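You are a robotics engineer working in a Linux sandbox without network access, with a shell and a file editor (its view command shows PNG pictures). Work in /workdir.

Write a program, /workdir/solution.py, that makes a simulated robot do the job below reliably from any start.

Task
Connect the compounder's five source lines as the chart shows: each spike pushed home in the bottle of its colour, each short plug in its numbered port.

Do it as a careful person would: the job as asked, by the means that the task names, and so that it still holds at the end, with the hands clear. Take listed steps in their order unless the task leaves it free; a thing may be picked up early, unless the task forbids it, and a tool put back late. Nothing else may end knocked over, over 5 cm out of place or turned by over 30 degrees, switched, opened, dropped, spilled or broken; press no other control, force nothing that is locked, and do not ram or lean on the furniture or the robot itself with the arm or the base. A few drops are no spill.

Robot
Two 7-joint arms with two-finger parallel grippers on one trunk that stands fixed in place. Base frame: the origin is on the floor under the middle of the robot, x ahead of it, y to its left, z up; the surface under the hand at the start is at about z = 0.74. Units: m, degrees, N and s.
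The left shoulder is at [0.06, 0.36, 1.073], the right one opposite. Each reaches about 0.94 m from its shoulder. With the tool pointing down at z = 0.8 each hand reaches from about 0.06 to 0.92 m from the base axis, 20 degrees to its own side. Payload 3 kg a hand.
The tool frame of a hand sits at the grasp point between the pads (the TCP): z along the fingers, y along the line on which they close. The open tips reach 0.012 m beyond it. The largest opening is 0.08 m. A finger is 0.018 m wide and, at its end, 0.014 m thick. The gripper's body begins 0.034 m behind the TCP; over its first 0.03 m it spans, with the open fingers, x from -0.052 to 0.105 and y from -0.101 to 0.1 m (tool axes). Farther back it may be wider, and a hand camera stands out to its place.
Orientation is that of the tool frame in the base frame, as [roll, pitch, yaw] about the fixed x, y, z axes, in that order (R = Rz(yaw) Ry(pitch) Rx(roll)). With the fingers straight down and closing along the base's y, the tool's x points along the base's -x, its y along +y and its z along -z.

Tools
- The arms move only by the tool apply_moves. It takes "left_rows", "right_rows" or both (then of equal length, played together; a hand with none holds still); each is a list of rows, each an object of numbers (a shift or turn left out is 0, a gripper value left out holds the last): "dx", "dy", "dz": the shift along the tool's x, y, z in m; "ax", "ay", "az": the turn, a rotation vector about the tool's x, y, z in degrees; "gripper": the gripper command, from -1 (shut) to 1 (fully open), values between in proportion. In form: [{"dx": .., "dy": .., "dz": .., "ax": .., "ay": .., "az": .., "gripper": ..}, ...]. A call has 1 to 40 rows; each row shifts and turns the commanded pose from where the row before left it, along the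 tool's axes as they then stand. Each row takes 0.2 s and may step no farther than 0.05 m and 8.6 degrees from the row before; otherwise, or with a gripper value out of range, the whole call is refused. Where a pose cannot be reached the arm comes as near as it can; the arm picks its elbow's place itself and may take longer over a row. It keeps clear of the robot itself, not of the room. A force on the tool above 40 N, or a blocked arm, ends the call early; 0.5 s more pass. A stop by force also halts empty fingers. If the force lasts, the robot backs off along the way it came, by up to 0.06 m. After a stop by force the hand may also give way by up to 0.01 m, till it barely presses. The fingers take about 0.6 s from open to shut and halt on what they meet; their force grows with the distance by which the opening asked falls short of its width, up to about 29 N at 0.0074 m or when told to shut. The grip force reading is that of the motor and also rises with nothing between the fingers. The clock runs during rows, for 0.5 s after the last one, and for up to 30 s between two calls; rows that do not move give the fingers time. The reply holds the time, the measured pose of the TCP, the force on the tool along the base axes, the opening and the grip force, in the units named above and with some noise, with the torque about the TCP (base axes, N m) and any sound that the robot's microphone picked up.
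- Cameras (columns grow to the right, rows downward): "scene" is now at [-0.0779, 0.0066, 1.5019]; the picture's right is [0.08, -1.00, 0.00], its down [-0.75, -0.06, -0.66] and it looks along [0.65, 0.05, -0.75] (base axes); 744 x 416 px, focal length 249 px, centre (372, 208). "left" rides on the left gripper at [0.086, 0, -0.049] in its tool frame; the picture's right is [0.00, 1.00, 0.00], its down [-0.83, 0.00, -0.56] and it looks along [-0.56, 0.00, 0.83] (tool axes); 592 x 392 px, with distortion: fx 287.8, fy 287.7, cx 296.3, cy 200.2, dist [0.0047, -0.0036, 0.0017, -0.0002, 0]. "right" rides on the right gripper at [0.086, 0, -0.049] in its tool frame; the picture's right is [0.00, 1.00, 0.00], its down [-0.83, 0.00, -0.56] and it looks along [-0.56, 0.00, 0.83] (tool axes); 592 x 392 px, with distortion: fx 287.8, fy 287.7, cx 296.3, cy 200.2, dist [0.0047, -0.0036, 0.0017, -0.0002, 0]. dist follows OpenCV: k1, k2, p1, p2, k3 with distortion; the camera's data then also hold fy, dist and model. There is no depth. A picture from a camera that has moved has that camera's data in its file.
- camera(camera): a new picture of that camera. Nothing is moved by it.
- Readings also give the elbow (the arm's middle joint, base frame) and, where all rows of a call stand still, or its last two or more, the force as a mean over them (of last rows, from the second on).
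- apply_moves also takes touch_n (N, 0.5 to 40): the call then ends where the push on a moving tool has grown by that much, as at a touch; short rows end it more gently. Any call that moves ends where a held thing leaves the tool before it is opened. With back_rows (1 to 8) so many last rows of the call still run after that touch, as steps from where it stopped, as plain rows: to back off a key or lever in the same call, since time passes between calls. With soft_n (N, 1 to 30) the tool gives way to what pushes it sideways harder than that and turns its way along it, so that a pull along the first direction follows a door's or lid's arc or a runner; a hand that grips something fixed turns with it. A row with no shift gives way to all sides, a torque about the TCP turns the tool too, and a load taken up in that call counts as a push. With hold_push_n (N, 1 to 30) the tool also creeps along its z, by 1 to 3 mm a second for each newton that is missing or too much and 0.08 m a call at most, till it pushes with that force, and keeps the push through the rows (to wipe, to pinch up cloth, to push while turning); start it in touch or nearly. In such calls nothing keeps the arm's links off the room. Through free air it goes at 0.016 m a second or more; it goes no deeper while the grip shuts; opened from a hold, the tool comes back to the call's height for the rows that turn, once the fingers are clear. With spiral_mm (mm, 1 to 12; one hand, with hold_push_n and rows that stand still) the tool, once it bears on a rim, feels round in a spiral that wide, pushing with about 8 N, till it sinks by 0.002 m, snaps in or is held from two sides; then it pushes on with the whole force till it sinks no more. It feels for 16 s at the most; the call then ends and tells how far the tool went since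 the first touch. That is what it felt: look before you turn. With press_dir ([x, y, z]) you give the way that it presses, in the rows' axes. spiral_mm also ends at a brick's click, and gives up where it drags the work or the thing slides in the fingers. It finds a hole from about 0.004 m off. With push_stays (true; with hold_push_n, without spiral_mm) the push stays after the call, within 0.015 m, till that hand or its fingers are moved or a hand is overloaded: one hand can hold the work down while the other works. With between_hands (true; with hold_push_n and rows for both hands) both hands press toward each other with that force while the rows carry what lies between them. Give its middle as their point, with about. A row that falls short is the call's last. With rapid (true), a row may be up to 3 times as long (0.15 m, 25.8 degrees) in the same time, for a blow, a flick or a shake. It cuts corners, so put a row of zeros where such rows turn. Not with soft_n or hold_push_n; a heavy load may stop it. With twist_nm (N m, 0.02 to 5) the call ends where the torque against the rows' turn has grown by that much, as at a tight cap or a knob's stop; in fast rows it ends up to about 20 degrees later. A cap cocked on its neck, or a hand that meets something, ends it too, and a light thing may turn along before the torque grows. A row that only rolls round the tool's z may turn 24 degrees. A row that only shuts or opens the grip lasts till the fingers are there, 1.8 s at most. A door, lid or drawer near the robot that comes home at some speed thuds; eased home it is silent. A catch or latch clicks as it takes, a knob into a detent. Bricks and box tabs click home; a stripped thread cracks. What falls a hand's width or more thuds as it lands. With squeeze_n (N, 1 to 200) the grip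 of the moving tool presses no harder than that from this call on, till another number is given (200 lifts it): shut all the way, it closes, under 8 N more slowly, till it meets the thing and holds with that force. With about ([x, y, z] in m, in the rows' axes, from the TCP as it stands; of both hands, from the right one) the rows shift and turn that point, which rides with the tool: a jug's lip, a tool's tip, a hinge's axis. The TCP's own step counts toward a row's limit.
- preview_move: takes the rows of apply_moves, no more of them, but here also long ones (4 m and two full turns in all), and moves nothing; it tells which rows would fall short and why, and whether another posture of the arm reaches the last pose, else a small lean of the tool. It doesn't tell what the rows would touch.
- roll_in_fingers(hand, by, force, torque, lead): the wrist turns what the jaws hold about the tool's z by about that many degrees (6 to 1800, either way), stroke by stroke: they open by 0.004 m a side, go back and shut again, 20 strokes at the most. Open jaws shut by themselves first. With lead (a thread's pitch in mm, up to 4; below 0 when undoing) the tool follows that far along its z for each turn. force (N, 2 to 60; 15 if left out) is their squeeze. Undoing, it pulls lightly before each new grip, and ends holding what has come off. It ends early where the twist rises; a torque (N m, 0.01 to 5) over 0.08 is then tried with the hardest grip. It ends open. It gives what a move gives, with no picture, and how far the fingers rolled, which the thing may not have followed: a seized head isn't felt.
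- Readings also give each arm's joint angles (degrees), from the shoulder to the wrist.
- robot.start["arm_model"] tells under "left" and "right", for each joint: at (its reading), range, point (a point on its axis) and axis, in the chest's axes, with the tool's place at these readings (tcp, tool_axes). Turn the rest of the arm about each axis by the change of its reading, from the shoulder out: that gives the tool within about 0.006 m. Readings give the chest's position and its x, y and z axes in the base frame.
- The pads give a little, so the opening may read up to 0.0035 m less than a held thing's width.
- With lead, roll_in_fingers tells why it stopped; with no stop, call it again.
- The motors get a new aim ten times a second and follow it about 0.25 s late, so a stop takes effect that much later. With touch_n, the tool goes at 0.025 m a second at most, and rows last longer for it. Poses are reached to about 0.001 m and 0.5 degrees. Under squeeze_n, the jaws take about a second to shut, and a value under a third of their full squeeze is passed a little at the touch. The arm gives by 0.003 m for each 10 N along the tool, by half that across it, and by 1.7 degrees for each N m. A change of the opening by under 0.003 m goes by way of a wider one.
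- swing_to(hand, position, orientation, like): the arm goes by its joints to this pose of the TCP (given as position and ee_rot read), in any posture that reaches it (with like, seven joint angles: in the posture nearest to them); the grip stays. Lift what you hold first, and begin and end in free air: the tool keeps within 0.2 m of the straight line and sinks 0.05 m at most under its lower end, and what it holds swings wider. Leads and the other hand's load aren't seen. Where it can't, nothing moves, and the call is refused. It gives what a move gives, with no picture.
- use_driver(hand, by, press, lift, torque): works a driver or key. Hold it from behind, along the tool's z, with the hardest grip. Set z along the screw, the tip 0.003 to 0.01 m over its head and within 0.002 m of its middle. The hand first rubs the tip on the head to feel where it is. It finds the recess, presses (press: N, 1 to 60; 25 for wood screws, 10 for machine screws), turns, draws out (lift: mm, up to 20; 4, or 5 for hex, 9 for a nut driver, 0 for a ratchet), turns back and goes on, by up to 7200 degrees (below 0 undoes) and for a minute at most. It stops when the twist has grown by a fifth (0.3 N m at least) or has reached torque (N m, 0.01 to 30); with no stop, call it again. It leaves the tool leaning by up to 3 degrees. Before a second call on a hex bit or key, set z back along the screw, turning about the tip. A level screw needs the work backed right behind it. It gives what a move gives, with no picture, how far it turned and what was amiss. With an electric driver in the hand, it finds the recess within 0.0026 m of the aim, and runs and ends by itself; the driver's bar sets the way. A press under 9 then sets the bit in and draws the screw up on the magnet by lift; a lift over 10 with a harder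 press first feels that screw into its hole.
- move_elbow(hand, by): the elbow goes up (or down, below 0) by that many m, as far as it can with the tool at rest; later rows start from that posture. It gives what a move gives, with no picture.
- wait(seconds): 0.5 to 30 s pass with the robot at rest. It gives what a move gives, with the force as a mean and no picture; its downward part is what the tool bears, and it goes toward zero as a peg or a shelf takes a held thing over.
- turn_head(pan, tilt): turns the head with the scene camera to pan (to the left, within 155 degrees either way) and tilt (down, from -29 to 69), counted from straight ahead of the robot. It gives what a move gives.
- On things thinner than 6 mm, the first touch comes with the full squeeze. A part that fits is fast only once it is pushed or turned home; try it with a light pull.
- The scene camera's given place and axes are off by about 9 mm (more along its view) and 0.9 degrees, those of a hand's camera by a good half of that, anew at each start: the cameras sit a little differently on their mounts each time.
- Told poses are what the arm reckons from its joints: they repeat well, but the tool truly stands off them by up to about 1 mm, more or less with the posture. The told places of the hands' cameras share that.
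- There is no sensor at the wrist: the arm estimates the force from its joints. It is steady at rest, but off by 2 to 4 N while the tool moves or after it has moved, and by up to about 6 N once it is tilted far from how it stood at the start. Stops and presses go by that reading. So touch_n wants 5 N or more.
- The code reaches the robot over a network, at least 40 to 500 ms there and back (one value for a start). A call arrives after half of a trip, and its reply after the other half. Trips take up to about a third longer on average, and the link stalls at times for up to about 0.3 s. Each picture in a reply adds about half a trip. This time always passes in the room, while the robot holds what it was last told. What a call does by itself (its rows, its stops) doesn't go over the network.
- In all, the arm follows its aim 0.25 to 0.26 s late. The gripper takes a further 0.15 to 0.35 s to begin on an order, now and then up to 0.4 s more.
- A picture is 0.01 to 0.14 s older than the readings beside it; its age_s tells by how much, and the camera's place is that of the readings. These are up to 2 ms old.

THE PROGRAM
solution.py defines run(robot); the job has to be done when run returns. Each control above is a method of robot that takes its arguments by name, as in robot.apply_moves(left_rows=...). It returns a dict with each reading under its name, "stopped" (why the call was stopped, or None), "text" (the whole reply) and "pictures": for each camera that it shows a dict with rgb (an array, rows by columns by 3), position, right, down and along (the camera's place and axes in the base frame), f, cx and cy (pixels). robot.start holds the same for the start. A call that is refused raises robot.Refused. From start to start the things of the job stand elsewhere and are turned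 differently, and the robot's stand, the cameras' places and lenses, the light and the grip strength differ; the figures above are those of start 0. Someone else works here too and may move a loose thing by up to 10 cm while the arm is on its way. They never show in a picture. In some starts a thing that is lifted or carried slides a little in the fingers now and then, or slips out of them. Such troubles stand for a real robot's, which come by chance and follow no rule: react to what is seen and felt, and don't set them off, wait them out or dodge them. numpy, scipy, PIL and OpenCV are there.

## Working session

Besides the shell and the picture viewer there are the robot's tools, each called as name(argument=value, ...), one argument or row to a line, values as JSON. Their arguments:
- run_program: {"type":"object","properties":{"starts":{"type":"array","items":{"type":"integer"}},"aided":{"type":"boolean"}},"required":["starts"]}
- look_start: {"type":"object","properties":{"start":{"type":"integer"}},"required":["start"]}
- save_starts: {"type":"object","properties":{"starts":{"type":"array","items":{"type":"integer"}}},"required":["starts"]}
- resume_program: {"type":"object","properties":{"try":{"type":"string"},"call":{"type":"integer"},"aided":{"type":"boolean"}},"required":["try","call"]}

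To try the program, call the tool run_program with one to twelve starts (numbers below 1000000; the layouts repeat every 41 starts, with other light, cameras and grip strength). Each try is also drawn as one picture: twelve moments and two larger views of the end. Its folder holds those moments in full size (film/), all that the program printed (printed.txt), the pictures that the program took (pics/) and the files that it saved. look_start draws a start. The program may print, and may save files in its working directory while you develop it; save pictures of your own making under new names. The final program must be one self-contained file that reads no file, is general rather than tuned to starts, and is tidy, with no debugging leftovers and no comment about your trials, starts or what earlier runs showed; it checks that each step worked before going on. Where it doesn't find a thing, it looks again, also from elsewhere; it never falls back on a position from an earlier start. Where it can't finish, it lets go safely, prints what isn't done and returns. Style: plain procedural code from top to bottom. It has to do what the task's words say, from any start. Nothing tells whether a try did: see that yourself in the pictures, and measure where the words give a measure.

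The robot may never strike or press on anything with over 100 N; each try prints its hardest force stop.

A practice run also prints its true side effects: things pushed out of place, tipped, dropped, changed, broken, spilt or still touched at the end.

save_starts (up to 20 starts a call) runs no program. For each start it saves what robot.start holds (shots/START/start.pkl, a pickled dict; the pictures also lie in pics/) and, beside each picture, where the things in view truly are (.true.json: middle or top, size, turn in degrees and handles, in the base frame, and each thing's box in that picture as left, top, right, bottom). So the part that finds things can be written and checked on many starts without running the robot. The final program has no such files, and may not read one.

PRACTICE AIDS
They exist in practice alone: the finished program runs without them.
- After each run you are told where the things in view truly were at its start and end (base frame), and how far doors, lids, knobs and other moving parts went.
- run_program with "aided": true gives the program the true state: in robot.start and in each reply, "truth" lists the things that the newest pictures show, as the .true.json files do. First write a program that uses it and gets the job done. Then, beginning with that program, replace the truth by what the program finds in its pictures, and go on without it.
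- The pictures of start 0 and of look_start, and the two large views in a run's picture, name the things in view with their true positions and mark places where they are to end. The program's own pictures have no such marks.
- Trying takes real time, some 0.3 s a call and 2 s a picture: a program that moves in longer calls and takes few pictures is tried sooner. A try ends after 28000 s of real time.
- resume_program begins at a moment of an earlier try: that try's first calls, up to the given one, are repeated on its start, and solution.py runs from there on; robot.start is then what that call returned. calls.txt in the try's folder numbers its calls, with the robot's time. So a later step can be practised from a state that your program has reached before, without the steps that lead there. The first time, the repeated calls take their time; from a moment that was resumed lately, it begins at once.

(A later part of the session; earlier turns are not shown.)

```bash
cd /workdir; cat src/e_plan.py
```

```text
# ---------------------------------------------------------------- planning

def anchor_of(colour):
    """Where a line's cable leaves its seated end, or None if it is loose."""
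    if (colour, "plug") in state["seated"]:
        return port_of(colour, 0.04)
    if (colour, "spike") in state["seated"]:
        return cap_of(colour) + 0.05 * UP
    return None


def turning_point(colour):
    """The place in front of the compounder where a hand turns level for this line's spike, and back."""
    return at_height((port_of(colour) + cap_of(colour)) / 2 - 0.18 * toward(state["unit"][2]), HOVER_Z)


def level_posture(hand, colour):
    """Best heading and joint angles for a level hand at a bottle, with their worth; None if there are none."""
    turns = np.repeat([-12.0, -6.0, 0.0, 6.0, 12.0], 24)
    yaws = state["unit"][2] + turns
    angles = LEVEL_POSTURE + np.random.default_rng(0).normal(0.0, 20.0, (len(turns), 7))
    margins = []
    for place in (cap_of(colour) + 0.06 * UP, cap_of(colour) + 0.02 * UP, turning_point(colour)):
        angles, margin = inverse(hand, place, level_tool(yaws), angles)
        margins.append(margin)
    margin = np.min(margins[1:], 0)
    worth = np.minimum(margin, 30.0) - 0.05 * np.abs(angles - LEVEL_POSTURE).max(1) - 0.5 * np.abs(turns)
    best = np.where(margin > 8.0, worth, -np.inf).argmax()
    return (yaws[best], angles[best], worth[best]) if margin[best] > 8.0 else None


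def plan_seating():
    """Note for each connector which hands can seat it, the better one first."""
    state["level"] = {(hand, colour): level_posture(hand, colour) for hand in HANDS for colour in HUES}
    state["able"] = {}
    for colour in HUES:
        state["able"][colour, "plug"] = [hand for hand in HANDS
                                         if within_reach(hand, port_of(colour, 0.01), state["unit"][2])]
        state["able"][colour, "spike"] = sorted((hand for hand in HANDS if state["level"][hand, colour]),
                                                key=lambda hand: -state["level"][hand, colour][2])


def seating_risk(hand, colour, kind, places, yaws):
    """From 0 to 3, how much a line's cable will be in the way if a hand seats a connector that lies so.

    The cable of a seated spike arches to the side of the hand that seated it, which should not be over an open cap.
    If the hand has twisted it on the way, the arch is so wide that it catches on the hand.
    """
    if kind == "plug":
        return np.zeros(np.shape(yaws))
    bottle, side = state["bottles"].index(colour), SIDE[hand]
    over_cap = side * SLOTS[bottle] < 0.0 and (state["bottles"][bottle - side], kind) not in state["seated"]
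    way = bearing(places - port_of(colour))
    as_laid = side * way % 360.0 - 360.0 + side * ((yaws - way + 180.0) % 360.0 - 180.0)
    as_taken = wrist_turn(hand, places, yaws) + side * shoulder_bearing(hand, places)
    return over_cap + 2.0 * (np.abs(as_taken - as_laid) > 180.0)


def hand_room(points, yaws):
    """How far the body and camera of a hand that is down on the table stay from all obstacles."""
    body = np.meshgrid(np.linspace(-0.03, 0.03, 4), np.linspace(-0.101, 0.101, 11))
    camera = np.meshgrid(np.linspace(-0.105, 0.052, 9), np.linspace(-0.05, 0.05, 6))
    ahead, left = (np.r_[a.ravel(), b.ravel()] for a, b in zip(body, camera))
    return on_map(state["room"], in_base(frames(points, yaws), ahead, left, 0.0)).min(1)


def can_grasp(hand, points, yaws, *spare):
    return np.all([within_reach(hand, at_height(points, z), yaws, *spare) for z in (GRASP_Z, LOOK_Z, HOVER_Z)], 0)


def untried(points, yaws):
    """Whether grasps differ from all those that have failed; a cable that was missed may arch over a stretch."""
    fresh = np.ones(np.shape(yaws), bool)
    for part, point, yaw in state["failed"]:
        if part == "cable":
            fresh &= level_distance(points, point) > 0.04
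        else:
            fresh &= (level_distance(points, point) > 0.01) | (np.abs(angle_between(yaws, yaw) - 90.0) < 70.0)
    return fresh


def white_parts(line):
    """Points on the flange and pin of a line's spike."""
    if "spike" not in line["ends"]:
        return np.zeros((0, 3))
    place, yaw = line["ends"]["spike"]
    return in_base((*place[:2], yaw), np.array([0.022, 0.022, 0.022, 0.028, 0.034, 0.039]),
                   np.array([-0.008, 0.0, 0.008, 0.0, 0.0, 0.0]), TABLE)


def points_of(colours):
    """Points on these lines, and one far away so that there is always a nearest."""
    lines = [line for colour, line in state["lines"].items() if colour in colours]
    return np.vstack([[[-1.0, 0.0, TABLE]]] + [line["points"] for line in lines] + [white_parts(line) for line in lines])


def other_lines(colour):
    return points_of(set(HUES) - {colour})


def gap_to(points, places):
    return cKDTree(points[:, :2]).query(places[..., :2])[0]


def lies_under(colour, other):
    """Whether another line crosses over this one: it was laid later, or it makes a gap in this one."""
    line, later = state["lines"][colour], state["laid"][other] - state["laid"][colour]
    spots = line["points"] if later > 0 else line["gaps"] if later == 0 else []
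    return other != colour and len(spots) > 0 and cdist(spots, state["lines"][other]["points"]).min() < 0.004


def connector_grasp(colour, kind):
    """Hand, point, heading and opening for a connector that can be picked up and seated; else None."""
    line = state["lines"].get(colour)
    if not line or kind not in line["ends"]:
        return None
    place, yaw = line["ends"][kind]
    point, width = place - GRIP_BACK[kind] * toward(yaw), WIDTH[kind] + 0.008
    own = np.vstack([line["points"], white_parts(line)])
    for points, half_width in ((own, 0.014), (other_lines(colour), 0.0)):
        ahead, left = np.abs(in_frame((*point[:2], yaw), points))
        if np.any((ahead < 0.012) & (left >= half_width) & (left < width / 2 + 0.0155)):
            return None
    ahead, left = in_frame((*place[:2], yaw), other_lines(colour))
    if np.any((ahead > -0.025) & (ahead < TIP[kind] + 0.002) & (np.abs(left) < 0.008)):
        return None
    if hand_room(point[None], np.array([yaw]))[0] < 0.012 or not untried(point, yaw):
        return None
    risk = {hand: seating_risk(hand, colour, kind, point, yaw) for hand in HANDS}
    bearable = len(state["shifted"][colour, kind]) + state["setbacks"][colour]
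    hands = [hand for hand in state["able"][colour, kind] if can_grasp(hand, point, yaw) and risk[hand] <= bearable]
    if kind == "plug":
        hands.sort(key=lambda hand: -SIDE[hand] * point[1])
    hands.sort(key=lambda hand: (risk[hand], level_distance(pose(hand)[0], point) > 0.03))
    return (hands[0], point, yaw, width) if hands else None


def free_lengths(colour):
    """For each point of a line, how far it is along the cable from the end that hangs lowest from a pinch there."""
    line, anchor = state["lines"][colour], anchor_of(colour)
    sides = np.array([line["along"], line["along"].max() - line["along"]])
    if anchor is None:
        return LINE - sides.min(0)
    ends = line["points"][sides.argmin(1)]
    if "spike" in line["ends"]:
        return sides[level_distance(ends, line["ends"]["spike"][0]).argmin()] + 0.025
    gaps = level_distance(ends, anchor)
    return np.maximum(LINE - 0.04 - gaps.min() - sides[gaps.argmin()], 0.05)


def cable_grasp(colour, anyhow=False):
    """Hand, point, heading and opening to pinch a line's cable, or anyhow any part of it; None if there is no room."""
    line = state["lines"].get(colour)
    if not line:
        return None
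    own, foreign = line["points"], other_lines(colour)
    picks = np.argsort(line["along"])[::10]
    near = cdist(own[picks], own) < 0.007
    spots = near @ own / near.sum(1, keepdims=True)
    ends = np.array(line["thick"] + [own[line["along"].argmin()], own[line["along"].argmax()]])
    usable = (anyhow | (cdist(spots, ends).min(1) > 0.03)) & (gap_to(foreign, spots) > 0.012)
    if anchor_of(colour) is not None:
        usable &= level_distance(spots, anchor_of(colour)) > 0.06
    if not usable.any():
        return None
    turns = np.arange(0.0, 360.0, 15.0)
    spots, picks = np.repeat(spots[usable], len(turns), 0), np.repeat(picks[usable], len(turns))
    yaws = np.tile(turns, usable.sum())
    nearby = np.vstack([own, white_parts(line), foreign[gap_to(own, foreign) < 0.06]])
    ahead, left = np.abs(in_frame(frames(spots, yaws), nearby))
    left[ahead > 0.012] = 1.0
    left, outside = np.hsplit(left, [len(own) + anyhow * len(white_parts(line))])
    widths = np.full(len(spots), 0.022)
    for _ in range(4):      # open wider till no finger comes down on the line itself
        beside = np.where(left < widths[:, None] / 2 + 0.016, left, 0.0).max(1)
        widths = np.maximum(widths, 2.0 * beside + 0.01)
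    inside = left < widths[:, None] / 2
    remote = np.abs(line["along"] - line["along"][picks, None]) > 0.045
    doubled = np.any(inside[:, :len(own)] & remote, 1) | ((inside.sum(1) > 75) & (not anyhow))
    spare = np.hstack([np.where(inside, 1.0, left), outside]).min(1) - widths / 2 - 0.014
    room = hand_room(spots, yaws)
    wanted = 0.1 if anchor_of(colour) is not None else LINE if anyhow else LINE / 2
    worth = (6.0 * np.minimum(spare, 0.008) + 3.0 * np.minimum(room, 0.035) - 3.0 * widths - 0.15 * doubled
             - 0.5 * np.abs(free_lengths(colour)[picks] - wanted))
    worth[(widths > (0.08 if anyhow else 0.056)) | (spare < 0.002) | (room < 0.007) | ~untried(spots, yaws)] = -np.inf
    worths = []
    for hand in HANDS:
        stays = (level_distance(spots, pose(hand)[0]) < 0.012) & (angle_between(yaws, heading(hand)) < 16.0)
        worths.append(np.where(can_grasp(hand, spots, yaws), worth + 0.05 * (stays + SIDE[hand] * spots[:, 1]), -np.inf))
    which, i = np.unravel_index(np.argmax(worths), (2, len(spots)))
    return (HANDS[which], spots[i], yaws[i], widths[i]) if np.isfinite(worths[which][i]) else None


def table_spots():
    """Spots on the free table that have room for a hand."""
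    spots = state["cells"][::10, ::10].reshape(-1, 3)
    return spots[(on_map(state["room"], spots) > 0.08) & (on_map(state["edge_room"], spots) > 0.04)
                 & (spots[:, 0] < 0.72)]


def lane_worth(colour, kind, places, yaws, lanes, spread=0.0):
    """How good it is to lay a line along lanes, so that an end comes to lie at places with these headings.

    A doubled line lies by spread to either side of its lane.
    """
    others = other_lines(colour)
    loose = points_of([other for other in HUES if other != colour and anchor_of(other) is None])
    end = in_base(frames(places, yaws), np.array([-0.04, 0.0, 0.04]), 0.0, TABLE)
    edge_room = on_map(state["edge_room"], np.hstack([end, lanes])).min(1) - spread
    worth = (1.5 * np.minimum(gap_to(others, end).min(1) - spread, 0.07)
             + 0.5 * np.minimum(gap_to(others, lanes) - spread, 0.04).mean(1)
             + 3.0 * np.minimum(gap_to(loose, lanes).min(1) - spread, 0.035)
             + 2.0 * np.minimum(hand_room(places, yaws) - spread, 0.05)
             + 3.0 * np.minimum(edge_room, 0.055) + 10.0 * np.minimum(edge_room, 0.02)
             + 3.0 * np.minimum(on_map(state["room"], lanes).min(1) - spread, 0.03))
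    for gain, spare, spare_turn in ((0.1, 0.0, 0.0), (0.05, 0.015, 10.0), (0.03, 0.03, 20.0), (0.02, 0.03, 45.0)):
        worth += gain * np.max([can_grasp(hand, places, yaws, spare + spread / 2, spare_turn)
                                * 0.5 ** seating_risk(hand, colour, kind, places, yaws)
                                for hand in state["able"][colour, kind]], 0)
    return worth


def passable(hand, points, yaws):
    """Whether a hand reaches all of each row of poses without having to unwind its wrist."""
    return within_reach(hand, points, yaws).all(1) & (np.abs(np.diff(wrist_turn(hand, points, yaws))) < 120.0).all(1)


def plug_route(hand, colour):
    """Poses from overhead down to a port, along which a hand that holds the plug lays the line out.

    The route is as long as the line, so that no slack is left to go astray.
    """
    lead, first, pause, second = (grid.reshape(-1, 1) for grid in np.meshgrid(
        np.arange(0.0, 0.21, 0.025), np.arange(-150.0, 151.0, 15.0), [0.0, 0.06], [-90.0, -45.0, 0.0, 45.0, 90.0]))
    stride, bend = 0.02, np.radians(0.06)       # bend: the cable that a degree of turn takes up
    along = np.arange(0.0, LINE - 0.08, stride)
    again = lead + bend * np.abs(first) + pause
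    yaws = state["unit"][2] + 180.0 + sum(np.sign(turn) * np.clip((along - start) / bend, 0.0, np.abs(turn))
                                          for start, turn in ((lead, first), (again, second)))
    lanes = port_of(colour, 0.05) + stride * (np.cumsum(toward(yaws), 1) - toward(yaws))
    route = at_height(lanes, np.interp((along / along[-2]) ** 0.85, [0.0, 1.0], [PORT_Z + PORT_VIEW, CARRY_Z]))[:, :-1]
    turns = SIDE[hand] * (yaws[:, :-1] - 180.0 - shoulder_bearing(hand, route))
    lags = turns - np.clip(turns, -190.0, 100.0)        # the hand points along the lane as far as its wrist turns
    headings, lag = yaws[:, :-1] - 180.0 - SIDE[hand] * lags, np.abs(lags).max(1)
    depth, side = in_frame(state["unit"], lanes)
    open_slots = [slot for slot, other in zip(SLOTS, state["chart"]) if other != colour and anchor_of(other) is None]
    before_port = np.any([np.abs(side - slot) < 0.02 for slot in open_slots + [np.inf]], 0)
    worth = (lane_worth(colour, "spike", lanes[:, -1], yaws[:, -1], lanes)
             - 0.4 * np.where(before_port, np.maximum(depth + 0.17, 0.0), 0.0).max(1)
             - 0.0002 * (np.abs(first) + 1.5 * np.abs(second))[:, 0] - 0.0004 * lag - 0.05 * lanes[:, -1, 0])
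    usable = passable(hand, route, headings) & (lag < 75.0) & ((again + bend * np.abs(second))[:, 0] < along[-1] - 0.1)
    if not usable.any():
        raise Setback(f"there is no lane for the {colour} line")
    i = np.where(usable, worth, -np.inf).argmax()
    return route[i, ::-1], headings[i, ::-1]


def cable_route(hand, colour, kind):
    """Point overhead, last point and heading for a hand that pinches a cable, to lay it out so that an end lies well."""
    line, anchor, position = state["lines"][colour], anchor_of(colour), pose(hand)[0]
    lengths, distances = free_lengths(colour), level_distance(line["points"], position)
    hang = min(lengths[distances.argmin()], LINE - 0.05)
    if anchor is None and hang < 0.35:
        spread, twists = 0.04, [90.0, -90.0]
    else:
        freer = line["points"][np.where(distances < 0.02, lengths, np.inf).argmin()] - position
        spread, twists = 0.0, [0.0 if freer @ toward(heading(hand)) > 0.0 else 180.0]
    spots = table_spots()
    spot, outward, twist = (grid.ravel() for grid in np.meshgrid(range(len(spots)), np.arange(0.0, 360.0, 20.0), twists))
    places, yaws = spots[spot], outward + twist
    lanes = places[:, None] - np.linspace(0.0, hang - 0.05, 8)[:, None] * toward(outward)[:, None]
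    route = np.stack([at_height(places + 0.01 * toward(outward), TABLE + hang + 0.06),
                      at_height(lanes[:, -1], GRASP_Z + 0.016)], 1)
    usable = (passable(hand, route, yaws[:, None]) & (hand_room(route[:, 1], yaws) > 0.025)
              & (on_map(state["edge_room"], route[:, 1]) > 0.04))
    if anchor is not None:
        bend = 0.0004 * angle_between(bearing(places - anchor), state["unit"][2] + 180.0)
        usable &= ((np.linalg.norm(route - anchor, axis=2).max(1) < LINE - 0.08 - hang - bend)
                   & (angle_between(outward, bearing(places - anchor)) < 80.0))
    for place, yaw in state["shifted"][colour, kind][-4:]:       # what has not helped is not done again
        usable &= (level_distance(places, place) > 0.06) | (angle_between(outward, yaw) > 30.0)
    if not usable.any():
        raise Setback(f"there is no free place for the {colour} line")
    places, outward, lanes, route, yaws = (values[usable] for values in (places, outward, lanes, route, yaws))
    worth = (lane_worth(colour, kind, places, outward, lanes, spread) - 0.03 * level_distance(places, position)
             - 0.00004 * angle_between(yaws, heading(hand)))
    i = worth.argmax()
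    state["shifted"][colour, kind].append((places[i], outward[i]))
    return *route[i], yaws[i]


def clearance(points):
    return np.minimum(on_map(state["room"], points), gap_to_unit(points))


def is_caught(colour):
    """Whether a loose line may run under the compounder or upset something, and drawing it away is still of use."""
    if colour not in state["lines"] or anchor_of(colour) is not None or state["freed"].count(colour) >= 4:
        return False
    points = state["lines"][colour]["points"]
    return gap_to_unit(points).min() < 0.008 or on_map(state["tall_room"], points).min() < 0.02


def freeing_goal(hand, colour):
    """Where a hand that holds a line goes, to draw it away along the table from what it is nearest to."""
    line, position, anchor = state["lines"][colour], pose(hand)[0], anchor_of(colour)
    gaps = clearance(line["points"])
    lengths = np.abs(line["along"] - line["along"][level_distance(line["points"], position).argmin()])
    touching = gaps < gaps.min() + 0.004
    i = np.where(touching, lengths, np.inf).argmin()
    outward, pull = (grid.ravel() for grid in np.meshgrid(np.arange(0.0, 360.0, 5.0), np.arange(-0.13, 0.28, 0.04)))
    goals = at_height(line["points"][i] + (lengths[i] + pull)[:, None] * toward(outward), GRASP_Z + 0.03)
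    yaws = np.full(len(goals), heading(hand))
    ways = np.linspace(position, goals, 17)[1:]
    room = np.min([hand_room(points, yaws) for points in ways], 0)
    gain = clearance(line["points"][i] + 0.05 * toward(outward)) - gaps[i]
    usable = (can_grasp(hand, goals, yaws) & (room > 0.004) & (gain > 0.008) & (lengths[i] + pull > 0.05)
              & (on_map(state["edge_room"], goals) > 0.05)
              & (gap_to(on_unit(-0.03, SLOTS, 0.0), ways[4:]).min(0) > 0.06))
    if anchor is not None:
        usable &= level_distance(goals, anchor) < 0.25
    if not usable.any():
        raise Setback(f"there is no room to draw the {colour} line away")
    worth = (np.minimum(room, 0.02) + 0.3 * np.minimum(hand_room(goals, yaws), 0.05) + 0.5 * gain
             - 0.3 * np.abs(pull - 0.07 - np.ptp(lengths[touching])) - 0.5 * np.maximum(goals[:, 0] - 0.7, 0.0))
    return goals[np.where(usable, worth, -np.inf).argmax()]


def resting_place(hand, colour):
    """A free spot near a hand where it can put down what it holds of a line."""
    position = pose(hand)[0]
    spots = table_spots()
    yaws = np.full(len(spots), heading(hand))
    usable = can_grasp(hand, spots, yaws) & (hand_room(spots, yaws) > 0.02)
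    if anchor_of(colour) is not None:
        usable &= level_distance(spots, anchor_of(colour)) < 0.28
    worth = (np.minimum(gap_to(other_lines(colour), spots), 0.06) + np.minimum(on_map(state["edge_room"], spots), 0.12)
             - 0.2 * level_distance(spots, position))
    return spots[np.where(usable, worth, -np.inf).argmax()] if usable.any() else position
```

```bash
cd /workdir; cat src/f_work.py src/z_main.py
```

```text
# ---------------------------------------------------------------- picking up and putting down

def pick_up(colour, part, plan):
    """Close a hand on a connector or the cable. Gives the hand, or None if a close look shows no way to."""
    grasp = plan()
    for _ in range(4):
        if grasp is None:
            return None
        hand, point, yaw, width = grasp
        use(hand)
        if level_distance(pose(hand)[0], point) > 0.03 or angle_between(heading(hand), yaw) > 20.0:
            rise(hand, HOVER_Z)
            fly(hand, np.array([min(point[0], BACK - 0.11), point[1], HOVER_Z]), yaw, width=width)
            lift_elbow(hand)
            if point[0] > BACK - 0.11:
                move(hand, at_height(point, HOVER_Z), step=0.03)
        move(hand, at_height(point, LOOK_Z), tool(yaw), step=0.03)
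        absorb(hand, take(hand))
        read_map()
        grasp = plan()
        if grasp and grasp[0] == hand and level_distance(grasp[1], point) < 0.015 and angle_between(grasp[2], yaw) < 20.0:
            state["failed"].append((part, *grasp[1:3]))
            close_on(colour, part, *grasp)
            state["failed"].pop()
            return hand
    return None


def close_on(colour, part, hand, point, yaw, width):
    """Go down to the table with the fingers round a part and close them."""
    move(hand, at_height(point, GRASP_Z + 0.05), tool(yaw), step=0.03, width=width)
    move(hand, at_height(point, GRASP_Z + 0.022), tool(yaw), step=0.015)
    touched = not slide(hand, at_height(point, GRASP_Z), tool(yaw), step=0.004, touch_n=8.0)
    if part not in WIDTH and not touched:
        touched = not slide(hand, at_height(point, GRASP_Z - 0.005), step=0.001, touch_n=6.0)
    if pose(hand)[0][2] > GRASP_Z + 0.0012:
        raise Setback(f"a finger came down on something beside the {colour} {part}")
    for _ in range(3):
        if touched:
            slide(hand, pose(hand)[0] + 0.001 * UP)     # pads that touch the table stick on it
        touched = not grip(hand, 0.0)
        if not touched:
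            break
    if not HELD_WIDTH[part][0] < opening(hand) < HELD_WIDTH[part][1]:
        raise Setback(f"the fingers did not close on the {colour} {part}")
    state["held"] = part
    state["laid"][colour] = max(state["laid"].values()) + 1


def holding(hand):
    return state["held"] is not None and opening(hand) > (0.009 if state["held"] in WIDTH else 0.0008)


def check_hold(hand, colour):
    if not holding(hand):
        raise Setback(f"the {colour} {state['held']} slipped out of the fingers")


def let_go(hand, width=0.03):
    grip(hand, width)
    state["held"] = None


def hoist(hand, overhead, yaw):
    """Lift a line till it hangs free, and take it round the compounder's front to a point overhead."""
    position, yaw_now = pose(hand)[0], heading(hand)
    inward = toward(shoulder_bearing(hand, position) + 180.0)
    tops = at_height(position + np.arange(0.0, 0.4, 0.02)[:, None] * inward, overhead[2])
    top = tops[within_reach(hand, tops, yaw_now).argmax()]
    travel(hand, np.array([position + 0.08 * UP, top]), np.full(2, yaw_now), step=0.03, ramp=3)
    front = on_unit(-0.12, np.array([-1.0, 1.0]) * UNIT_HALF_WIDTH, 0.0)[:, 0].min()
    if top[0] > front and on_map(state["room"], np.linspace(top, overhead, 20)).min() < 0.1:
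        exits = top + np.array([[front - top[0], aside, 0.0] for aside in (0.0, 0.04, -0.04, 0.08, -0.08, 0.12, -0.12)])
        room = on_map(state["room"], np.linspace(top, exits, 12)[1:]).clip(max=0.07).sum(0)
        fly(hand, exits[(room * within_reach(hand, exits, yaw_now)).argmax()], yaw_now, step=0.03, ramp=6)
    fly(hand, overhead, yaw, step=0.03, ramp=6)


def free_line(colour):
    """Draw a line gently out of a tight spot; to lift it there might drag along or upset what it touches."""
    def plan():
        return cable_grasp(colour) or cable_grasp(colour, anyhow=True)
    if colour in state["lines"] and not cable_grasp(colour):
        survey_round(colour)
    hand = pick_up(colour, "line", plan)
    if hand is None:
        raise Setback(f"the {colour} line cannot be taken where it lies")
    source, goal = pose(hand)[0], freeing_goal(hand, colour)
    forget(colour)
    move(hand, source + 0.015 * UP, step=0.01)
    drawn = slide(hand, goal, step=0.005, touch_n=15.0)
    let_go(hand, max(0.03, opening(hand) + 0.015))
    if not drawn:
        raise Setback(f"the {colour} line is held fast")
    state["freed"].append(colour)
    look_back(hand, (source + goal) / 2, source)
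    check_seats()


def shift_line(colour, kind):
    """Pinch a line's cable and lay it out afresh, so that this end can be picked up.

    If that has not helped, a loose line is lifted by its spike, so that a fold or a twist falls out of it.
    """
    by_spike = anchor_of(colour) is None and len(state["shifted"][colour, kind]) % 2
    hand = by_spike and pick_up(colour, "spike", lambda: connector_grasp(colour, "spike"))
    hand = hand or pick_up(colour, "cable", lambda: cable_grasp(colour))
    if hand is None:
        raise Setback(f"the {colour} cable cannot be pinched where it lies")
    source = pose(hand)[0]
    overhead, finish, yaw = cable_route(hand, colour, kind)
    forget(colour)
    if anchor_of(colour) is None:
        hoist(hand, overhead, yaw)
    else:
        lifted = source + 0.08 * UP + 0.03 * toward(bearing(anchor_of(colour) - source))
        travel(hand, np.array([lifted, overhead]), np.array([heading(hand), yaw]), step=0.02, ramp=4)
    check_hold(hand, colour)
    route = np.array([overhead - 0.075 * UP, finish + 0.024 * UP, finish])
    travel(hand, route, np.full(3, yaw), step=0.02, ramp=3)
    let_go(hand)
    look_back(hand, (overhead + finish) / 2, source)


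def look_back(hand, place, source):
    """Look at where a line has been laid, and at where it came from."""
    survey(hand, at_height(place, TABLE))
    if level_distance(place, source) > 0.12:
        survey(hand, at_height(source, TABLE))


# ---------------------------------------------------------------- seating

def track_unit(hand, shot):
    """Find the compounder in a picture, or else in further ones, and follow it if it has been moved."""
    unit = find_housing(shot)
    for distance in (0.33, 0.42):
        if unit is None:
            shot = front_view(hand, distance)
            unit = find_housing(shot)
    if unit is None:
        raise Setback("the compounder was not found again")
    if level_distance(in_base(unit, 0.0, SLOTS, 0.0), on_unit(0.0, SLOTS, 0.0)).max() > 0.003:
        state["units"] = {other: known + unit - state["unit"] for other, known in state["units"].items()}
        state["unit"] = unit
        plan_seating()
    return shot


def check_seats():
    """Look at the compounder from the front, and take off the list what has come out of it."""
    hand = state["hand"]
    rise(hand, HOVER_Z)
    shot = track_unit(hand, front_view(hand))
    missing = {end for end in state["seated"] if not shows_seated(shot, *end)}
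    for turn in (20.0, -20.0):      # a cable may hide a connector from one side
        if missing:
            shot = front_view(hand, turn=turn)
            missing = {end for end in missing if not shows_seated(shot, *end)}
    state["seated"] -= missing


def push_home(hand, colour, kind, home):
    """Feel for the hole with the held connector and push till it snaps."""
    check_hold(hand, colour)
    since = len(state["sounds"])
    send(hand, [{}] * 3, spiral_mm=4.0, hold_push_n=PUSH[kind], press_dir=[-1.0, 0.0, 0.0])
    position, orientation = pose(hand)
    entered = (position - home) @ orientation[:, 0] < 0.7 * (TIP[kind] - HOME[kind])
    for force in (25.0, 30.0, 30.0):
        if entered and not heard("snap", since):
            send(hand, [{}] * 6, hold_push_n=force, press_dir=[-1.0, 0.0, 0.0])
    if not heard("snap", since):
        if kind == "plug" or not entered:
            raise Setback(f"the {colour} {kind} did not go in")
        spike_tip_depth(hand, colour)
        press_afresh(hand, home)        # a spike that is half in would lift its bottle if it were drawn back
        if not heard("snap", since):
            state["stuck"].add((colour, kind))
    state["seated"].add((colour, kind))
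    state["setbacks"][colour] = 0
    let_go(hand)


def press_afresh(hand, home):
    """Take a new hold on a spike that stands in its bottle, and push it on."""
    since = len(state["sounds"])
    for _ in range(3):
        grip(hand, 0.024)
        slide(hand, home + 0.007 * UP, step=0.004)
        grip(hand, 0.0)
        slide(hand, home - 0.012 * UP, step=0.002, touch_n=35.0)
        if heard("snap", since):
            return


def seat_plug(hand, colour):
    """Lay the line out in front of the compounder, and push the plug that a hand has picked up into its port."""
    source = pose(hand)[0]
    forget(colour)
    if anchor_of(colour) is None:
        route, yaws = plug_route(hand, colour)
        hoist(hand, route[0], yaws[0])
        check_hold(hand, colour)
        travel(hand, route[1:], yaws[1:], step=0.02, ramp=3)
    else:
        route = port_of(colour, 0.1)[None]
        rise(hand, LOOK_Z)
        fly(hand, port_of(colour, 0.05) + PORT_VIEW * UP, state["unit"][2], step=0.025)
    check_hold(hand, colour)
    shot = take(hand)
    depth = depth_in_hand(shot, colour, "plug")
    if not shows_face(shot):
        track_unit(hand, front_view(hand))
        fly(hand, port_of(colour, 0.05) + PORT_VIEW * UP, state["unit"][2], step=0.025)
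    clear, near, home = port_of(colour, GRIP_BACK["plug"] + np.array([0.042, TIP["plug"] + 0.0045, HOME["plug"]]))
    move(hand, clear + depth * UP, tool(state["unit"][2]))
    slide(hand, near + depth * UP, tool(state["unit"][2]), step=0.004, touch_n=10.0)
    push_home(hand, colour, "plug", home + depth * UP)
    slide(hand, pose(hand)[0] + 0.05 * UP)
    look_back(hand, route[len(route) // 4], source)


def seat_spike(hand, colour):
    """Turn a hand level, so that the spike it has picked up points down, and push that into its bottle."""
    source = pose(hand)[0]
    forget(colour)
    inward = toward(bearing(turning_point(colour) - source))
    route = np.array([source + 0.04 * UP + 0.01 * inward, source + 0.11 * UP + 0.07 * inward, turning_point(colour)])
    travel(hand, route, np.array([heading(hand), heading(hand), state["unit"][2]]), tilt=10.0, step=0.03, ramp=2)
    check_hold(hand, colour)
    track_unit(hand, take(hand))
    if state["level"][hand, colour] is None:
        raise Setback(f"the {colour} bottle is out of the {hand} hand's reach")
    yaw, angles, _ = state["level"][hand, colour]
    ahead, level = toward(yaw), level_tool(yaw)
    lift_elbow(hand, stages=3)
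    change_posture(hand, turning_point(colour), level, angles, stages=3)
    move(hand, cap_of(colour) - 0.12 * ahead + 0.08 * UP, level)
    check_hold(hand, colour)
    cap = cap_of(colour) - spike_tip_depth(hand, colour) * ahead
    move(hand, cap + 0.06 * UP, level)
    slide(hand, cap + (TIP["spike"] + 0.003) * UP, level, step=0.004, touch_n=10.0)
    push_home(hand, colour, "spike", cap + HOME["spike"] * UP)
    leave_bottle(hand, colour)
    if first_ends():
        survey(hand, at_height((source + port_of(colour, 0.2)) / 2, TABLE))


def shed_cables(hand, angle):
    """Roll a level hand to both sides round the box under its body, to tip off a cable that lies on that."""
    position, level = pose(hand)
    rolls = np.interp(np.arange(1, 41), [0, 10, 30, 40], [0.0, angle, -angle, 0.0])
    orientations = level @ Rotation.from_rotvec(np.outer(rolls, UP), degrees=True).as_matrix()
    follow(hand, position + BOX_DROP * (orientations[:, :, 0] - level[:, 0]), orientations)


def leave_bottle(hand, colour):
    """Draw a level hand back from the bottles without taking a cable along, and turn its fingers down again."""
    position, orientation = pose(hand)
    yaw, depth = state["unit"][2], in_frame(state["unit"], position)[0]
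    place = turning_point(colour) + (0.0 if state["held"] else 0.06) * UP
    if depth > 0.0:
        back = position - (depth - 0.073) * toward(bearing(orientation[:, 2]))
        slide(hand, back, step=0.015)
        for angle in (55.0, 70.0, 80.0):
            slide(hand, at_height(back, HOUSING_Z + 0.15))
            shed_cables(hand, angle)
            if slide(hand, place, touch_n=5.0):
                break
    slide(hand, place)
    angles = inverse(hand, place, tool(yaw), DOWN_POSTURE)[0][0]
    change_posture(hand, place, tool(yaw), angles, stages=3 if state["held"] else 1)


def tidy_up():
    """After a setback: bring the working hand back to pointing down, empty and above the table."""
    hand = state["hand"]
    colour = max(state["laid"], key=state["laid"].get)      # the line that was picked up last
    position, orientation = pose(hand)
    depth, side = in_frame(state["unit"], position)
    if not holding(hand):
        let_go(hand, max(0.022, opening(hand) + 0.008))
    elif depth > -0.05 and abs(side) < UNIT_HALF_WIDTH:
        slide(hand, position + 0.03 * orientation[:, 0], step=0.01)
    if orientation[2, 2] > -0.8:
        leave_bottle(hand, colour)
    if state["held"]:
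        rise(hand, GRASP_Z + 0.08)
        spot = resting_place(hand, colour)
        fly(hand, at_height(spot, GRASP_Z + 0.08), heading(hand), step=0.025)
        move(hand, at_height(spot, GRASP_Z + 0.025))
        slide(hand, at_height(spot, GRASP_Z + 0.003), step=0.004, touch_n=8.0)
        let_go(hand)
    rise(hand, HOVER_Z)


# ---------------------------------------------------------------- the job

def begin(robot):
    start = robot.start
    state.update(robot=robot, reading=start, sounds=[], model=start["arm_model"], lens={},
                 chest=np.array(start["chest position"]), chest_axes=np.array(start["chest axes"]).T,
                 mount={camera: np.zeros(6) for camera in ("scene",) + HANDS}, units={}, print={}, hand="left",
                 chart=list(HUES), seated=set(), stuck=set(), held=None, failed=[], freed=[],
                 shifted={(colour, kind): [] for colour in HUES for kind in WIDTH},
                 laid=dict.fromkeys(HUES, 0), setbacks=dict.fromkeys(HUES, 0))
    for hand in HANDS:
        position, orientation = pose(hand)
        camera = start["pictures"][hand]
        state["lens"][hand] = (orientation.T @ (camera["position"] - position), orientation.T @ camera["along"])
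    new_map()


def get_bearings():
    """Read the chart and the bottles, calibrate both hands and map the table."""
    for hand in HANDS:
        park(hand)
    state["chart"] = find_unit_and_chart()
    for hand in HANDS:
        state["bottles"] = read_bottles(calibrate(hand))
        survey_side(hand)
    find_table_edge()
    read_map()
    plan_seating()


def look_for(colour):
    """Look over the table, and then farther out, till a line shows."""
    survey_table()
    places = [(0.42, 0.0), (0.36, 0.5), (0.6, 0.55), (0.8, 0.3), (0.36, -0.5), (0.6, -0.55), (0.8, -0.3)]
    for x, y in places:
        if colour not in state["lines"]:
            survey(HANDS[y < 0.0], np.array([x, y, TABLE]))


def open_ends():
    """The connectors that are not seated yet: plugs before spikes."""
    return [(colour, kind) for kind in ("plug", "spike") for colour in state["chart"]
            if (colour, kind) not in state["seated"]]


def first_ends():
    """For each line that is neither connected nor given up, the kind of the end that is to be seated first."""
    return {colour: kind for colour in state["chart"] for kind in ("spike", "plug")
            if (colour, kind) in open_ends() and state["setbacks"][colour] < 9}


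def rank(colour):
    """0 for the line of the middle bottle, up to 2 for those of the outermost."""
    return abs(state["bottles"].index(colour) - len(HUES) // 2)


def lowest_rank(colour):
    """The lowest rank of a line and of the loose ones that it has been lying on from the start."""
    untouched = colour in state["lines"] and not state["laid"][colour]
    under = [other for other in state["lines"] if untouched and anchor_of(other) is None and lies_under(other, colour)]
    return min(map(rank, under + [colour]))


def next_end():
    """The end to work on: a plug if any will do, of a line that lies on top and is easy to pick up.

    Spikes go into the outer bottles first, as a seated spike's cable may fall over the caps farther out.
    So the plugs of those lines come last, which leaves them on top.
    """
    ends = first_ends().items()

    def cost(end):
        colour, kind = end
        order = 15.0 - 1.2 * rank(colour) if kind == "spike" else 1.2 * lowest_rank(colour)
        order += 1.5 * state["setbacks"][colour] - 0.01 * state["laid"][colour]
        if colour not in state["lines"]:
            return order + 2.0 + state["setbacks"][colour]
        covered = any(lies_under(colour, other) > lies_under(other, colour)
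                      for other in state["lines"] if (other, kind) in ends)
        awkward = 0.0 if connector_grasp(colour, kind) else 1.0 if cable_grasp(colour) else 5.0
        return order + 4.0 * is_caught(colour) + 3.0 * covered + awkward
    return min(ends, key=cost)


def line_to_shift(colour):
    """This line; but if that leaves the fingers no room, the one that hems it in most."""
    if colour not in state["lines"] or cable_grasp(colour):
        return colour
    own = state["lines"][colour]["points"]
    closeness = {other: np.mean(gap_to(points_of([other]), own) < 0.03) for other in first_ends()
                 if other != colour and not is_caught(other) and cable_grasp(other)}
    return max(closeness, key=closeness.get) if any(closeness.values()) else colour


def work_on(colour, kind):
    """Seat a connector if it is its turn and it can be picked up as it lies; else see to it that it lies better."""
    if colour not in state["lines"]:
        look_for(colour)
    if is_caught(colour):
        free_line(colour)
    elif lowest_rank(colour) < rank(colour) and cable_grasp(colour):
        shift_line(colour, kind)
    elif hand := pick_up(colour, kind, lambda: connector_grasp(colour, kind)):
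        (seat_plug if kind == "plug" else seat_spike)(hand, colour)
    elif cable_grasp(shifted := line_to_shift(colour)):
        shift_line(shifted, first_ends()[shifted])
    else:
        free_line(colour)


def attempt(step, *arguments):
    """Carry out a step. False, with the reason printed, if it didn't work."""
    try:
        step(*arguments)
    except (Setback, state["robot"].Refused) as setback:
        print(f"Setback: {setback}.")
        return False
    return True


def connect_lines():
    for _ in range(60):
        if not first_ends():
            return
        colour, kind = next_end()
        since = len(state["sounds"])
        worked = attempt(work_on, colour, kind)
        if not worked:
            state["setbacks"][colour] += 1
            if not any(attempt(tidy_up) for _ in range(3)):
                return
        if not worked or heard("pop", since) or not first_ends():
            attempt(check_seats)
            if first_ends():
                attempt(survey_table)


def run(robot):
    begin(robot)
    if any(attempt(get_bearings) for _ in range(3)):
        connect_lines()
    if state["held"]:
        let_go(state["hand"])
    for hand in HANDS:
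        attempt(park, hand)
    for colour, kind in open_ends() + sorted(state["stuck"]):
        print(f"Not done: the {colour} {kind} is not seated.")
```

```bash
cd /workdir; ls runs | tail -30; ls dev; cat dev/z4.py; cat dev/z5.py; cat dev/dbg.py; cat dev/lg.sh; cat dev/sh.py; cat dev/restore.py; cat dev/e27.py
```

```text
037_start21
037_start22
037_start23
037_start24
037_start25
037_start26
037_start27
037_start28
037_start29
037_start30
037_start93
039_start20
040_start20
041_start20
042_start26
043_start26
044_start26
045_start26
046_start31
046_start32
046_start33
046_start34
046_start35
046_start36
046_start37
046_start38
046_start39
046_start40
046_start61
046_start62
build.sh
ctruth.pkl
dbg.py
depths.pkl
e1.py
e10.py
e11.py
e12.py
e13.py
e14.py
e15.py
e16.py
e17.py
e18.py
e19.py
e2.py
e20.py
e21.py
e22.py
e23.py
e24.py
e25.py
e26.py
e27.py
e3.py
e4.py
e5.py
e6.py
e7.py
e8.py
e9.py
ed.py
env.py
geo.py
geo2.py
geo3.py
held.pkl
jump.py
kin.py
kin2.py
lg.sh
lib0.py
lib1.py
lib2.py
mont.py
mv.py
profiles.pkl
restore.py
sh.py
spikes.pkl
src_v1
src_v2
src_v3
src_v4
src_v5
src_v6
src_v7
sv.py
t1.py
t10.py
t11.py
t12.py
t13.py
t14.py
t15.py
t16.py
t17.py
t18.py
t19.py
t2.py
t20.py
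t3.py
t4.py
t5.py
t6.py
t7.py
t8.py
t9.py
vw.py
x0.pkl
z1.py
z2.py
z3.py
z4.py
z5.py
zoom.py
exec(open('/workdir/dev/env.py').read())
import re
init(0); rows=[]
CH=['yellow','green','red','purple','blue']; BO=['red','yellow','blue','green','purple']
for r in sorted(sum([glob.glob(f'runs/{p}') for p in sys.argv[1:]],[])):
    L=open(r+'/log.txt').read().splitlines(); n=None
    for i,l in enumerate(L):
        m=re.search(r'shot (\d+) (\w+)',l)
        if m: n=int(m[1]); h=m[2]
        m=re.search(r'work_on (\w+)',l)
        if m: col=m[1]
        m=re.search(r'grasp (\w+) \[ *(\S+) +(\S+) *\] (\S+)',l)
        if m: g=(np.array([float(m[2]),float(m[3]),0.75]),float(m[4]))
        if ' pivot ' in l:
            im=np.ascontiguousarray(pickle.load(open(f'{r}/s{n:03d}.pkl','rb'))['shot']['rgb'])
            w=wrist_turn(h,g[0],g[1])+SIDE[h]*shoulder_bearing(h,g[0])
            off=SIDE[h]*(BO.index(col)-CH.index(col))
            if h=='right': im=np.ascontiguousarray(im[:,::-1])
            cv2.putText(im,f"{r.split('start')[1]}{col[0]}{h[0].upper()} {w:.0f} {off:+d}",(4,50),0,1.8,(255,255,0),5); rows.append((w,im))
rows.sort(key=lambda x:x[0]); grid([r[1] for r in rows],8,'v/a.png',0.38)
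exec(open('/workdir/dev/env.py').read())
import glob
ims=[]
for r in sorted(sum([glob.glob(f'runs/{p}') for p in sys.argv[1:]],[])):
    try:
        if sum('pushed' in l and 'spike' in l for l in open(r+'/log.txt'))<5: continue
    except: continue
    f=sorted(glob.glob(f'{r}/s*.pkl'))[-1]
    d=pickle.load(open(f,'rb')); shot=d['shot']; state['mount']=d['mount']; state['unit']=d['unit']
    side,z=np.meshgrid(np.arange(0.14,-0.14,-0.0004),np.arange(CAP_Z+0.04,CAP_Z-0.025,-0.0004))
    im=cv2.remap(np.asarray(shot['rgb']),project(shot,on_unit(BOTTLE_DEPTH,side,z)).astype(np.float32),None,cv2.INTER_CUBIC)
    im=np.ascontiguousarray(im); cv2.putText(im,r[5:],(4,16),0,0.6,(255,255,0),2); ims.append(im)
grid(ims,2 if len(ims)<16 else 3,'v/a.png',1.0 if len(ims)<16 else 0.9)


# ------------------------------------------------------------ development only
import pickle, time, functools, traceback
np.set_printoptions(precision=4,suppress=True,linewidth=200)
LOG=open('log.txt','w',buffering=1); NSHOT=[0]; NMAP=[0]
def log(*a): print(f"[{state['reading']['t']:.0f}]",*a,file=LOG)
def take(camera):
    r=state['robot'].camera(camera=camera); listen(r); shot=dict(r['pictures'][camera],camera=camera); NSHOT[0]+=1
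    state['truth']=r.get('truth')
    pickle.dump(dict(shot=shot,truth=r.get('truth'),reading={k:v for k,v in state['reading'].items() if k not in('pictures','truth')},
        unit=state.get('unit'),mount=dict(state['mount']),seated=set(state['seated'])),open(f's{NSHOT[0]:03d}.pkl','wb'))
    log('   shot',NSHOT[0],camera)
    return balanced(shot)
COL=dict(red=(255,0,0),yellow=(255,220,0),green=(0,200,0),blue=(40,90,255),purple=(200,0,255))
def mapview():
    im=np.full(MAP_SHAPE+(3,),150,np.uint8); im[state['marked']]=120; im[state['room']==0]=40; im[~state['on_table']]=(110,80,60)
    for c in HUES: im[state['coloured'][c]]=np.array(COL[c])//2
    px=lambda p:(int(round((p[1]-MAP_ORIGIN[1])/CELL)),int(round((p[0]-MAP_ORIGIN[0])/CELL)))
    for c,l in state['lines'].items(): im[l['mask']]=COL[c]
    for c,l in state['lines'].items():
        for k,(p,h) in l['ends'].items(): cv2.line(im,px(p),px(p+0.04*toward(h)),(255,255,255) if k=='spike' else (0,0,0),2)
    if ROUTE[0] is not None:
        for p in ROUTE[0]: cv2.circle(im,px(p),1,(0,255,255),-1)
    return im
_read_map=read_map
def read_map():
    _read_map(); cv2.imwrite(f'm{NSHOT[0]:03d}.png',mapview()[::-1,::-1,::-1])
_keep=keep
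def keep(reply):
    _keep(reply)
    ex=[l for l in reply['text'].splitlines() if l.startswith('heard')]
    st=(reply["stopped"] or "").replace("; the commanded pose is now the measured one","").replace("stopped in ","")[:90]
    if (st or ex) and "as was asked" not in st and not ("sank" in st and ex): log("   !",st,ex,np.array(reply[state["hand"]+"_position"]),reply[state["hand"]+"_force"])
    return reply
def traced(name,show=False):
    f=globals()[name]
    def g(*a,**k):
        if not show: log(name,*[x for x in a if not callable(x)])
        try: r=f(*a,**k)
        except Exception as e:
            if not getattr(e,'told',0): log('  FAIL in',name,type(e).__name__,e,pose(state['hand'])[0],joints(state['hand']),opening(state['hand'])); e.told=1
            raise
        if show: log('  ',name,'->',r)
        return r
    globals()[name]=g
for n in ('work_on','shift_line','tidy_up','look_for','leave_bottle','press_afresh','survey_table'): traced(n)
for n in ('cable_route',): traced(n,True)
ROUTE=[None]
_plug_route=plug_route
def plug_route(hand,colour):
    r,y=_plug_route(hand,colour); ROUTE[0]=r; log('   route',r[0],y[0].round(),'spike at',(r[0]-0.02*toward(y[0]))[:2]); return r,y
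_seat_plug=seat_plug
def seat_plug(hand,colour):
    _seat_plug(hand,colour); l=state['lines'].get(colour)
    if l and 'spike' in l['ends'] and ROUTE[0] is not None:
        r=ROUTE[0]; y=bearing(r[0]-r[1]); p,h=l['ends']['spike']
        log('   landed',np.round(in_frame((*(r[0]+0.02*toward(y))[:2],y),p),3),round((h-y+180)%360-180),'graspable' if connector_grasp(colour,'spike') else 'NOT graspable')
    else: log('   landed ?')
_push_home=push_home
def push_home(hand,colour,kind,home):
    n=len(state['sounds']); t=state['reading']['t']; _push_home(hand,colour,kind,home); p,o=pose(hand)
    log('   pushed',colour,kind,((p-home)@o).round(4),state['sounds'][n:],round(state['reading']['t']-t))
_change_posture=change_posture
def change_posture(hand,goal,orientation,angles,stages=1):
    if abs(orientation[2,2])>0.9 and abs(pose(hand)[1][2,2])>0.9: log('   elbow',hand,joints(hand).round(),stages)
    _change_posture(hand,goal,orientation,angles,stages)
_attempt=attempt
def attempt(step,*a):
    ok=_attempt(step,*a)
    if not ok: log('  SETBACK in',getattr(step,'__name__',''),a)
    return ok
_close_on=close_on
def close_on(colour,part,hand,point,yaw,width):
    o=''
    for t in state['truth'] or []:
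        if part in WIDTH and t['name']==f'{colour} line {part}':
            ht=(t['yaw']+90-yaw+90)%180-90+yaw; e=point+GRIP_BACK[part]*toward(yaw)-(np.array(t['centre'])-toward(ht)*(0.004 if part=='plug' else 0.013))
            o=f"err {e@toward(ht)*1e3:.1f} {e@toward(ht+90)*1e3:.1f} {yaw-ht:.0f} z {t['centre'][2]} tilt {t.get('tilt')}"
    if part=='spike': o+=f' risk {seating_risk(hand,colour,part,point,yaw)}'
    log('   grasp',hand,point[:2],round(yaw),round(width,3),o)
    _close_on(colour,part,hand,point,yaw,width); log('   closed',opening(hand),pose(hand)[0][2].round(4))
for n in ('free_line','check_seats','survey_round'): traced(n)
for n in ('freeing_goal',): traced(n,True)
_match_housing=match_housing
def match_housing(shot,unit,margin,turns,cell):
    r=_match_housing(shot,unit,margin,turns,cell)
    if cell<0.001: log('   housing %.2f'%r[0],(np.array(in_frame(state['unit'],r[1]))*1e3).round(1),round(r[1][2]-state['unit'][2],1))
    return r
_shows_face=shows_face
def shows_face(shot):
    r=_shows_face(shot)
    if not r: log('   FACE NOT SEEN')
    return r
_shows_seated=shows_seated
def shows_seated(shot,colour,kind):
    r=_shows_seated(shot,colour,kind)
    if not r and pose(shot['camera'])[0][2]>0.9: log('   NOT SEEN seated',colour,kind)
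    return r
_depth_in_hand=depth_in_hand
def depth_in_hand(shot,colour,kind):
    r=_depth_in_hand(shot,colour,kind); p,o=pose(shot['camera'])
    log('   depth %.1f'%(r*1e3),[(o.T@(np.array(t['centre'])-p)*1e3).round(1) for t in state['truth'] or [] if t['name']==f'{colour} line {kind}'],opening(shot['camera']))
    return r
_pivot_in_hand=pivot_in_hand
def pivot_in_hand(shot,colour,depth):
    r=_pivot_in_hand(shot,colour,depth); log('   pivot',r,[t.get('tilt') for t in state['truth'] or [] if t['name']==f'{colour} line spike']); return r
NDUMP=[0]
def dump(tag=''):
    NDUMP[0]+=1; import gzip
    s={k:v for k,v in state.items() if k not in('robot','cells','reading','room','tall_room','edge_room','truth')}
    s['shots']=[]; s['t']=state['reading']['t']
    pickle.dump(s,gzip.open(f'd{int(s["t"]):04d}{tag}.pkz','wb',compresslevel=1))
def undump(robot,f):
    import gzip
    new_map(); state.update(pickle.load(gzip.open(f,'rb'))); state.update(robot=robot,reading=robot.start,truth=None); _read_map()
_work_on=work_on
def work_on(colour,kind):
    dump(); _work_on(colour,kind)
# lg.sh run from to
grep -v -e leave_bottle -e 'hoist ->' -e 'close_on ->' -e 'as was asked' -e "sank.*snap" /workdir/runs/$1/log.txt | sed 's/; the commanded pose is now the measured one//; s/np.float64//; s/array//g' | cut -c1-220 | awk -F'[][]' -v a=${2:-0} -v b=${3:-99999} '$2>=a && $2<=b' | awk '/   shot/{printf "(%s) ",$3; next}{print}'
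# sh.py run cols scale shots...   (mNN for a map)
exec(open('/workdir/dev/env.py').read())
r=sys.argv[1]; ims=[]
for a in sys.argv[4:]:
    if a[0]=='m': im=cv2.resize(cv2.imread(f'runs/{r}/m{int(a[1:]):03d}.png')[:,:,::-1],None,fx=0.66,fy=0.66,interpolation=cv2.INTER_AREA)
    else: im=np.ascontiguousarray(pickle.load(open(f'runs/{r}/s{int(a):03d}.pkl','rb'))['shot']['rgb'])
    im=np.ascontiguousarray(im); cv2.putText(im,a,(4,16),0,0.6,(255,255,0),2); ims.append(im)
grid(ims,int(sys.argv[2]),'v/a.png',float(sys.argv[3]))
def restore(robot,lay,pk):
    st=pickle.load(open(f'/workdir/shots/{lay}/start.pkl','rb'))
    class R: start=st
    begin(R); state['robot']=robot; state['reading']=robot.start
    d=pickle.load(open(pk,'rb')); state.update(unit=d['unit'],mount=d['mount'],seated=d['seated'],hand=d['shot']['camera'],bottles=['red','yellow','blue','green','purple'],chart=['yellow','green','red','purple','blue'])
    state['units']={h:d['unit'] for h in HANDS}
    plan_seating()
    return d
def spy(hand,target,yaw,tilt=20.0,dist=0.45):
    o=OTHER[hand]; look_at(o,np.array(target),dist,yaw,tilt)
def tell(tag,hand):
    take('scene'); T={t['name']:t for t in state['truth']}
    g=lambda n:(T[n]['centre'],T[n].get('yaw')) if n in T else None
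    log(tag,pose(hand)[0],state['reading'][hand+'_force'],pose('left')[0],state['reading']['left_force'],opening(hand),g('phosphate bottle'),g('green line spike'))
    return 'phosphate bottle' in T and np.hypot(T['phosphate bottle']['centre'][0]-0.698,T['phosphate bottle']['centre'][1]-0.022)>0.012
def run(robot):
    undump(robot,'/workdir/runs/042_start26/d0098held.pkz'); colour='green'; hand='right'
    source = pose(hand)[0]
    move(hand, source + 0.01 * UP, step=0.01)
    out=toward(state['unit'][2]-90); e=on_unit(0.005,-0.15,source[2]+0.01); r=level_distance(source,e)
    slide(hand,e+(r-0.01)*out,step=0.01); tell('round',hand)
    hold_unit_down('left'); tell('held',hand)
    for i in range(10):
        ok=slide(hand,pose(hand)[0]+0.012*out,step=0.002)
        if tell('pull',hand) or not ok: break
    slide(hand,pose(hand)[0]-0.025*out,step=0.005)
    rise('left',TRAVEL_Z); park('left')
    for a in (-120,-150,-180,-210,-240):
        r=level_distance(pose(hand)[0],e)
        slide(hand,e+(r-0.02)*toward(state['unit'][2]+a),step=0.012)
        slide(hand,pose(hand)[0]+0.1*toward(state['unit'][2]+a),step=0.004,touch_n=12.0); tell(f'peel {a} {level_distance(pose(hand)[0],e):.3f}',hand)
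    let_go(hand); survey(hand,on_unit(-0.05,-0.15,TABLE)); tell('end',hand)
```

```bash
cd /workdir; ls runs/046_start37 runs/046_start37/pics | head -150; grep -v "^ *$" runs/046_start37/printed.txt | head -80
```

```text
runs/046_start37:
calls.txt
d0057.pkz
d0111.pkz
d0160.pkz
d0211.pkz
d0247.pkz
d0294.pkz
d0326.pkz
d0366.pkz
d0416.pkz
d0488.pkz
d0517.pkz
d0589.pkz
d0695.pkz
d0761.pkz
d0823.pkz
d0874.pkz
d0950.pkz
d0995.pkz
d1083.pkz
d1185.pkz
d1242.pkz
d1293.pkz
d1332.pkz
d1381.pkz
film
film.png
log.txt
m007.png
m008.png
m014.png
m015.png
m016.png
m018.png
m019.png
m020.png
m022.png
m023.png
m024.png
m026.png
m027.png
m028.png
m029.png
m030.png
m032.png
m033.png
m034.png
m035.png
m037.png
m038.png
m039.png
m040.png
m042.png
m043.png
m044.png
m047.png
m048.png
m049.png
m050.png
m051.png
m054.png
m055.png
m059.png
m060.png
m061.png
m062.png
m063.png
m066.png
m067.png
m070.png
m071.png
m073.png
m074.png
m075.png
m076.png
m077.png
m078.png
m079.png
m083.png
m084.png
m085.png
m086.png
m087.png
m089.png
m090.png
m091.png
m092.png
m093.png
m096.png
m097.png
m098.png
m099.png
m100.png
m101.png
m102.png
m103.png
m104.png
m105.png
m106.png
m107.png
m108.png
m110.png
m111.png
m112.png
m113.png
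m114.png
m115.png
m116.png
m117.png
m119.png
m120.png
m121.png
m122.png
m123.png
m124.png
m125.png
m126.png
m128.png
m129.png
pics
printed.txt
s001.pkl
s002.pkl
s003.pkl
s004.pkl
s005.pkl
s006.pkl
s007.pkl
s008.pkl
s009.pkl
s010.pkl
s011.pkl
s012.pkl
s013.pkl
s014.pkl
s015.pkl
s016.pkl
s017.pkl
s018.pkl
s019.pkl
s020.pkl
s021.pkl
s022.pkl
s023.pkl
s024.pkl
s025.pkl
s026.pkl
s027.pkl
s028.pkl
Setback: the green spike has turned in the fingers.
Setback: there is no free place for the green line.
Setback: the right hand was stopped on its way.
Setback: the green plug did not go in.
Setback: the green cable cannot be pinched where it lies.
Setback: the green cable cannot be pinched where it lies.
```

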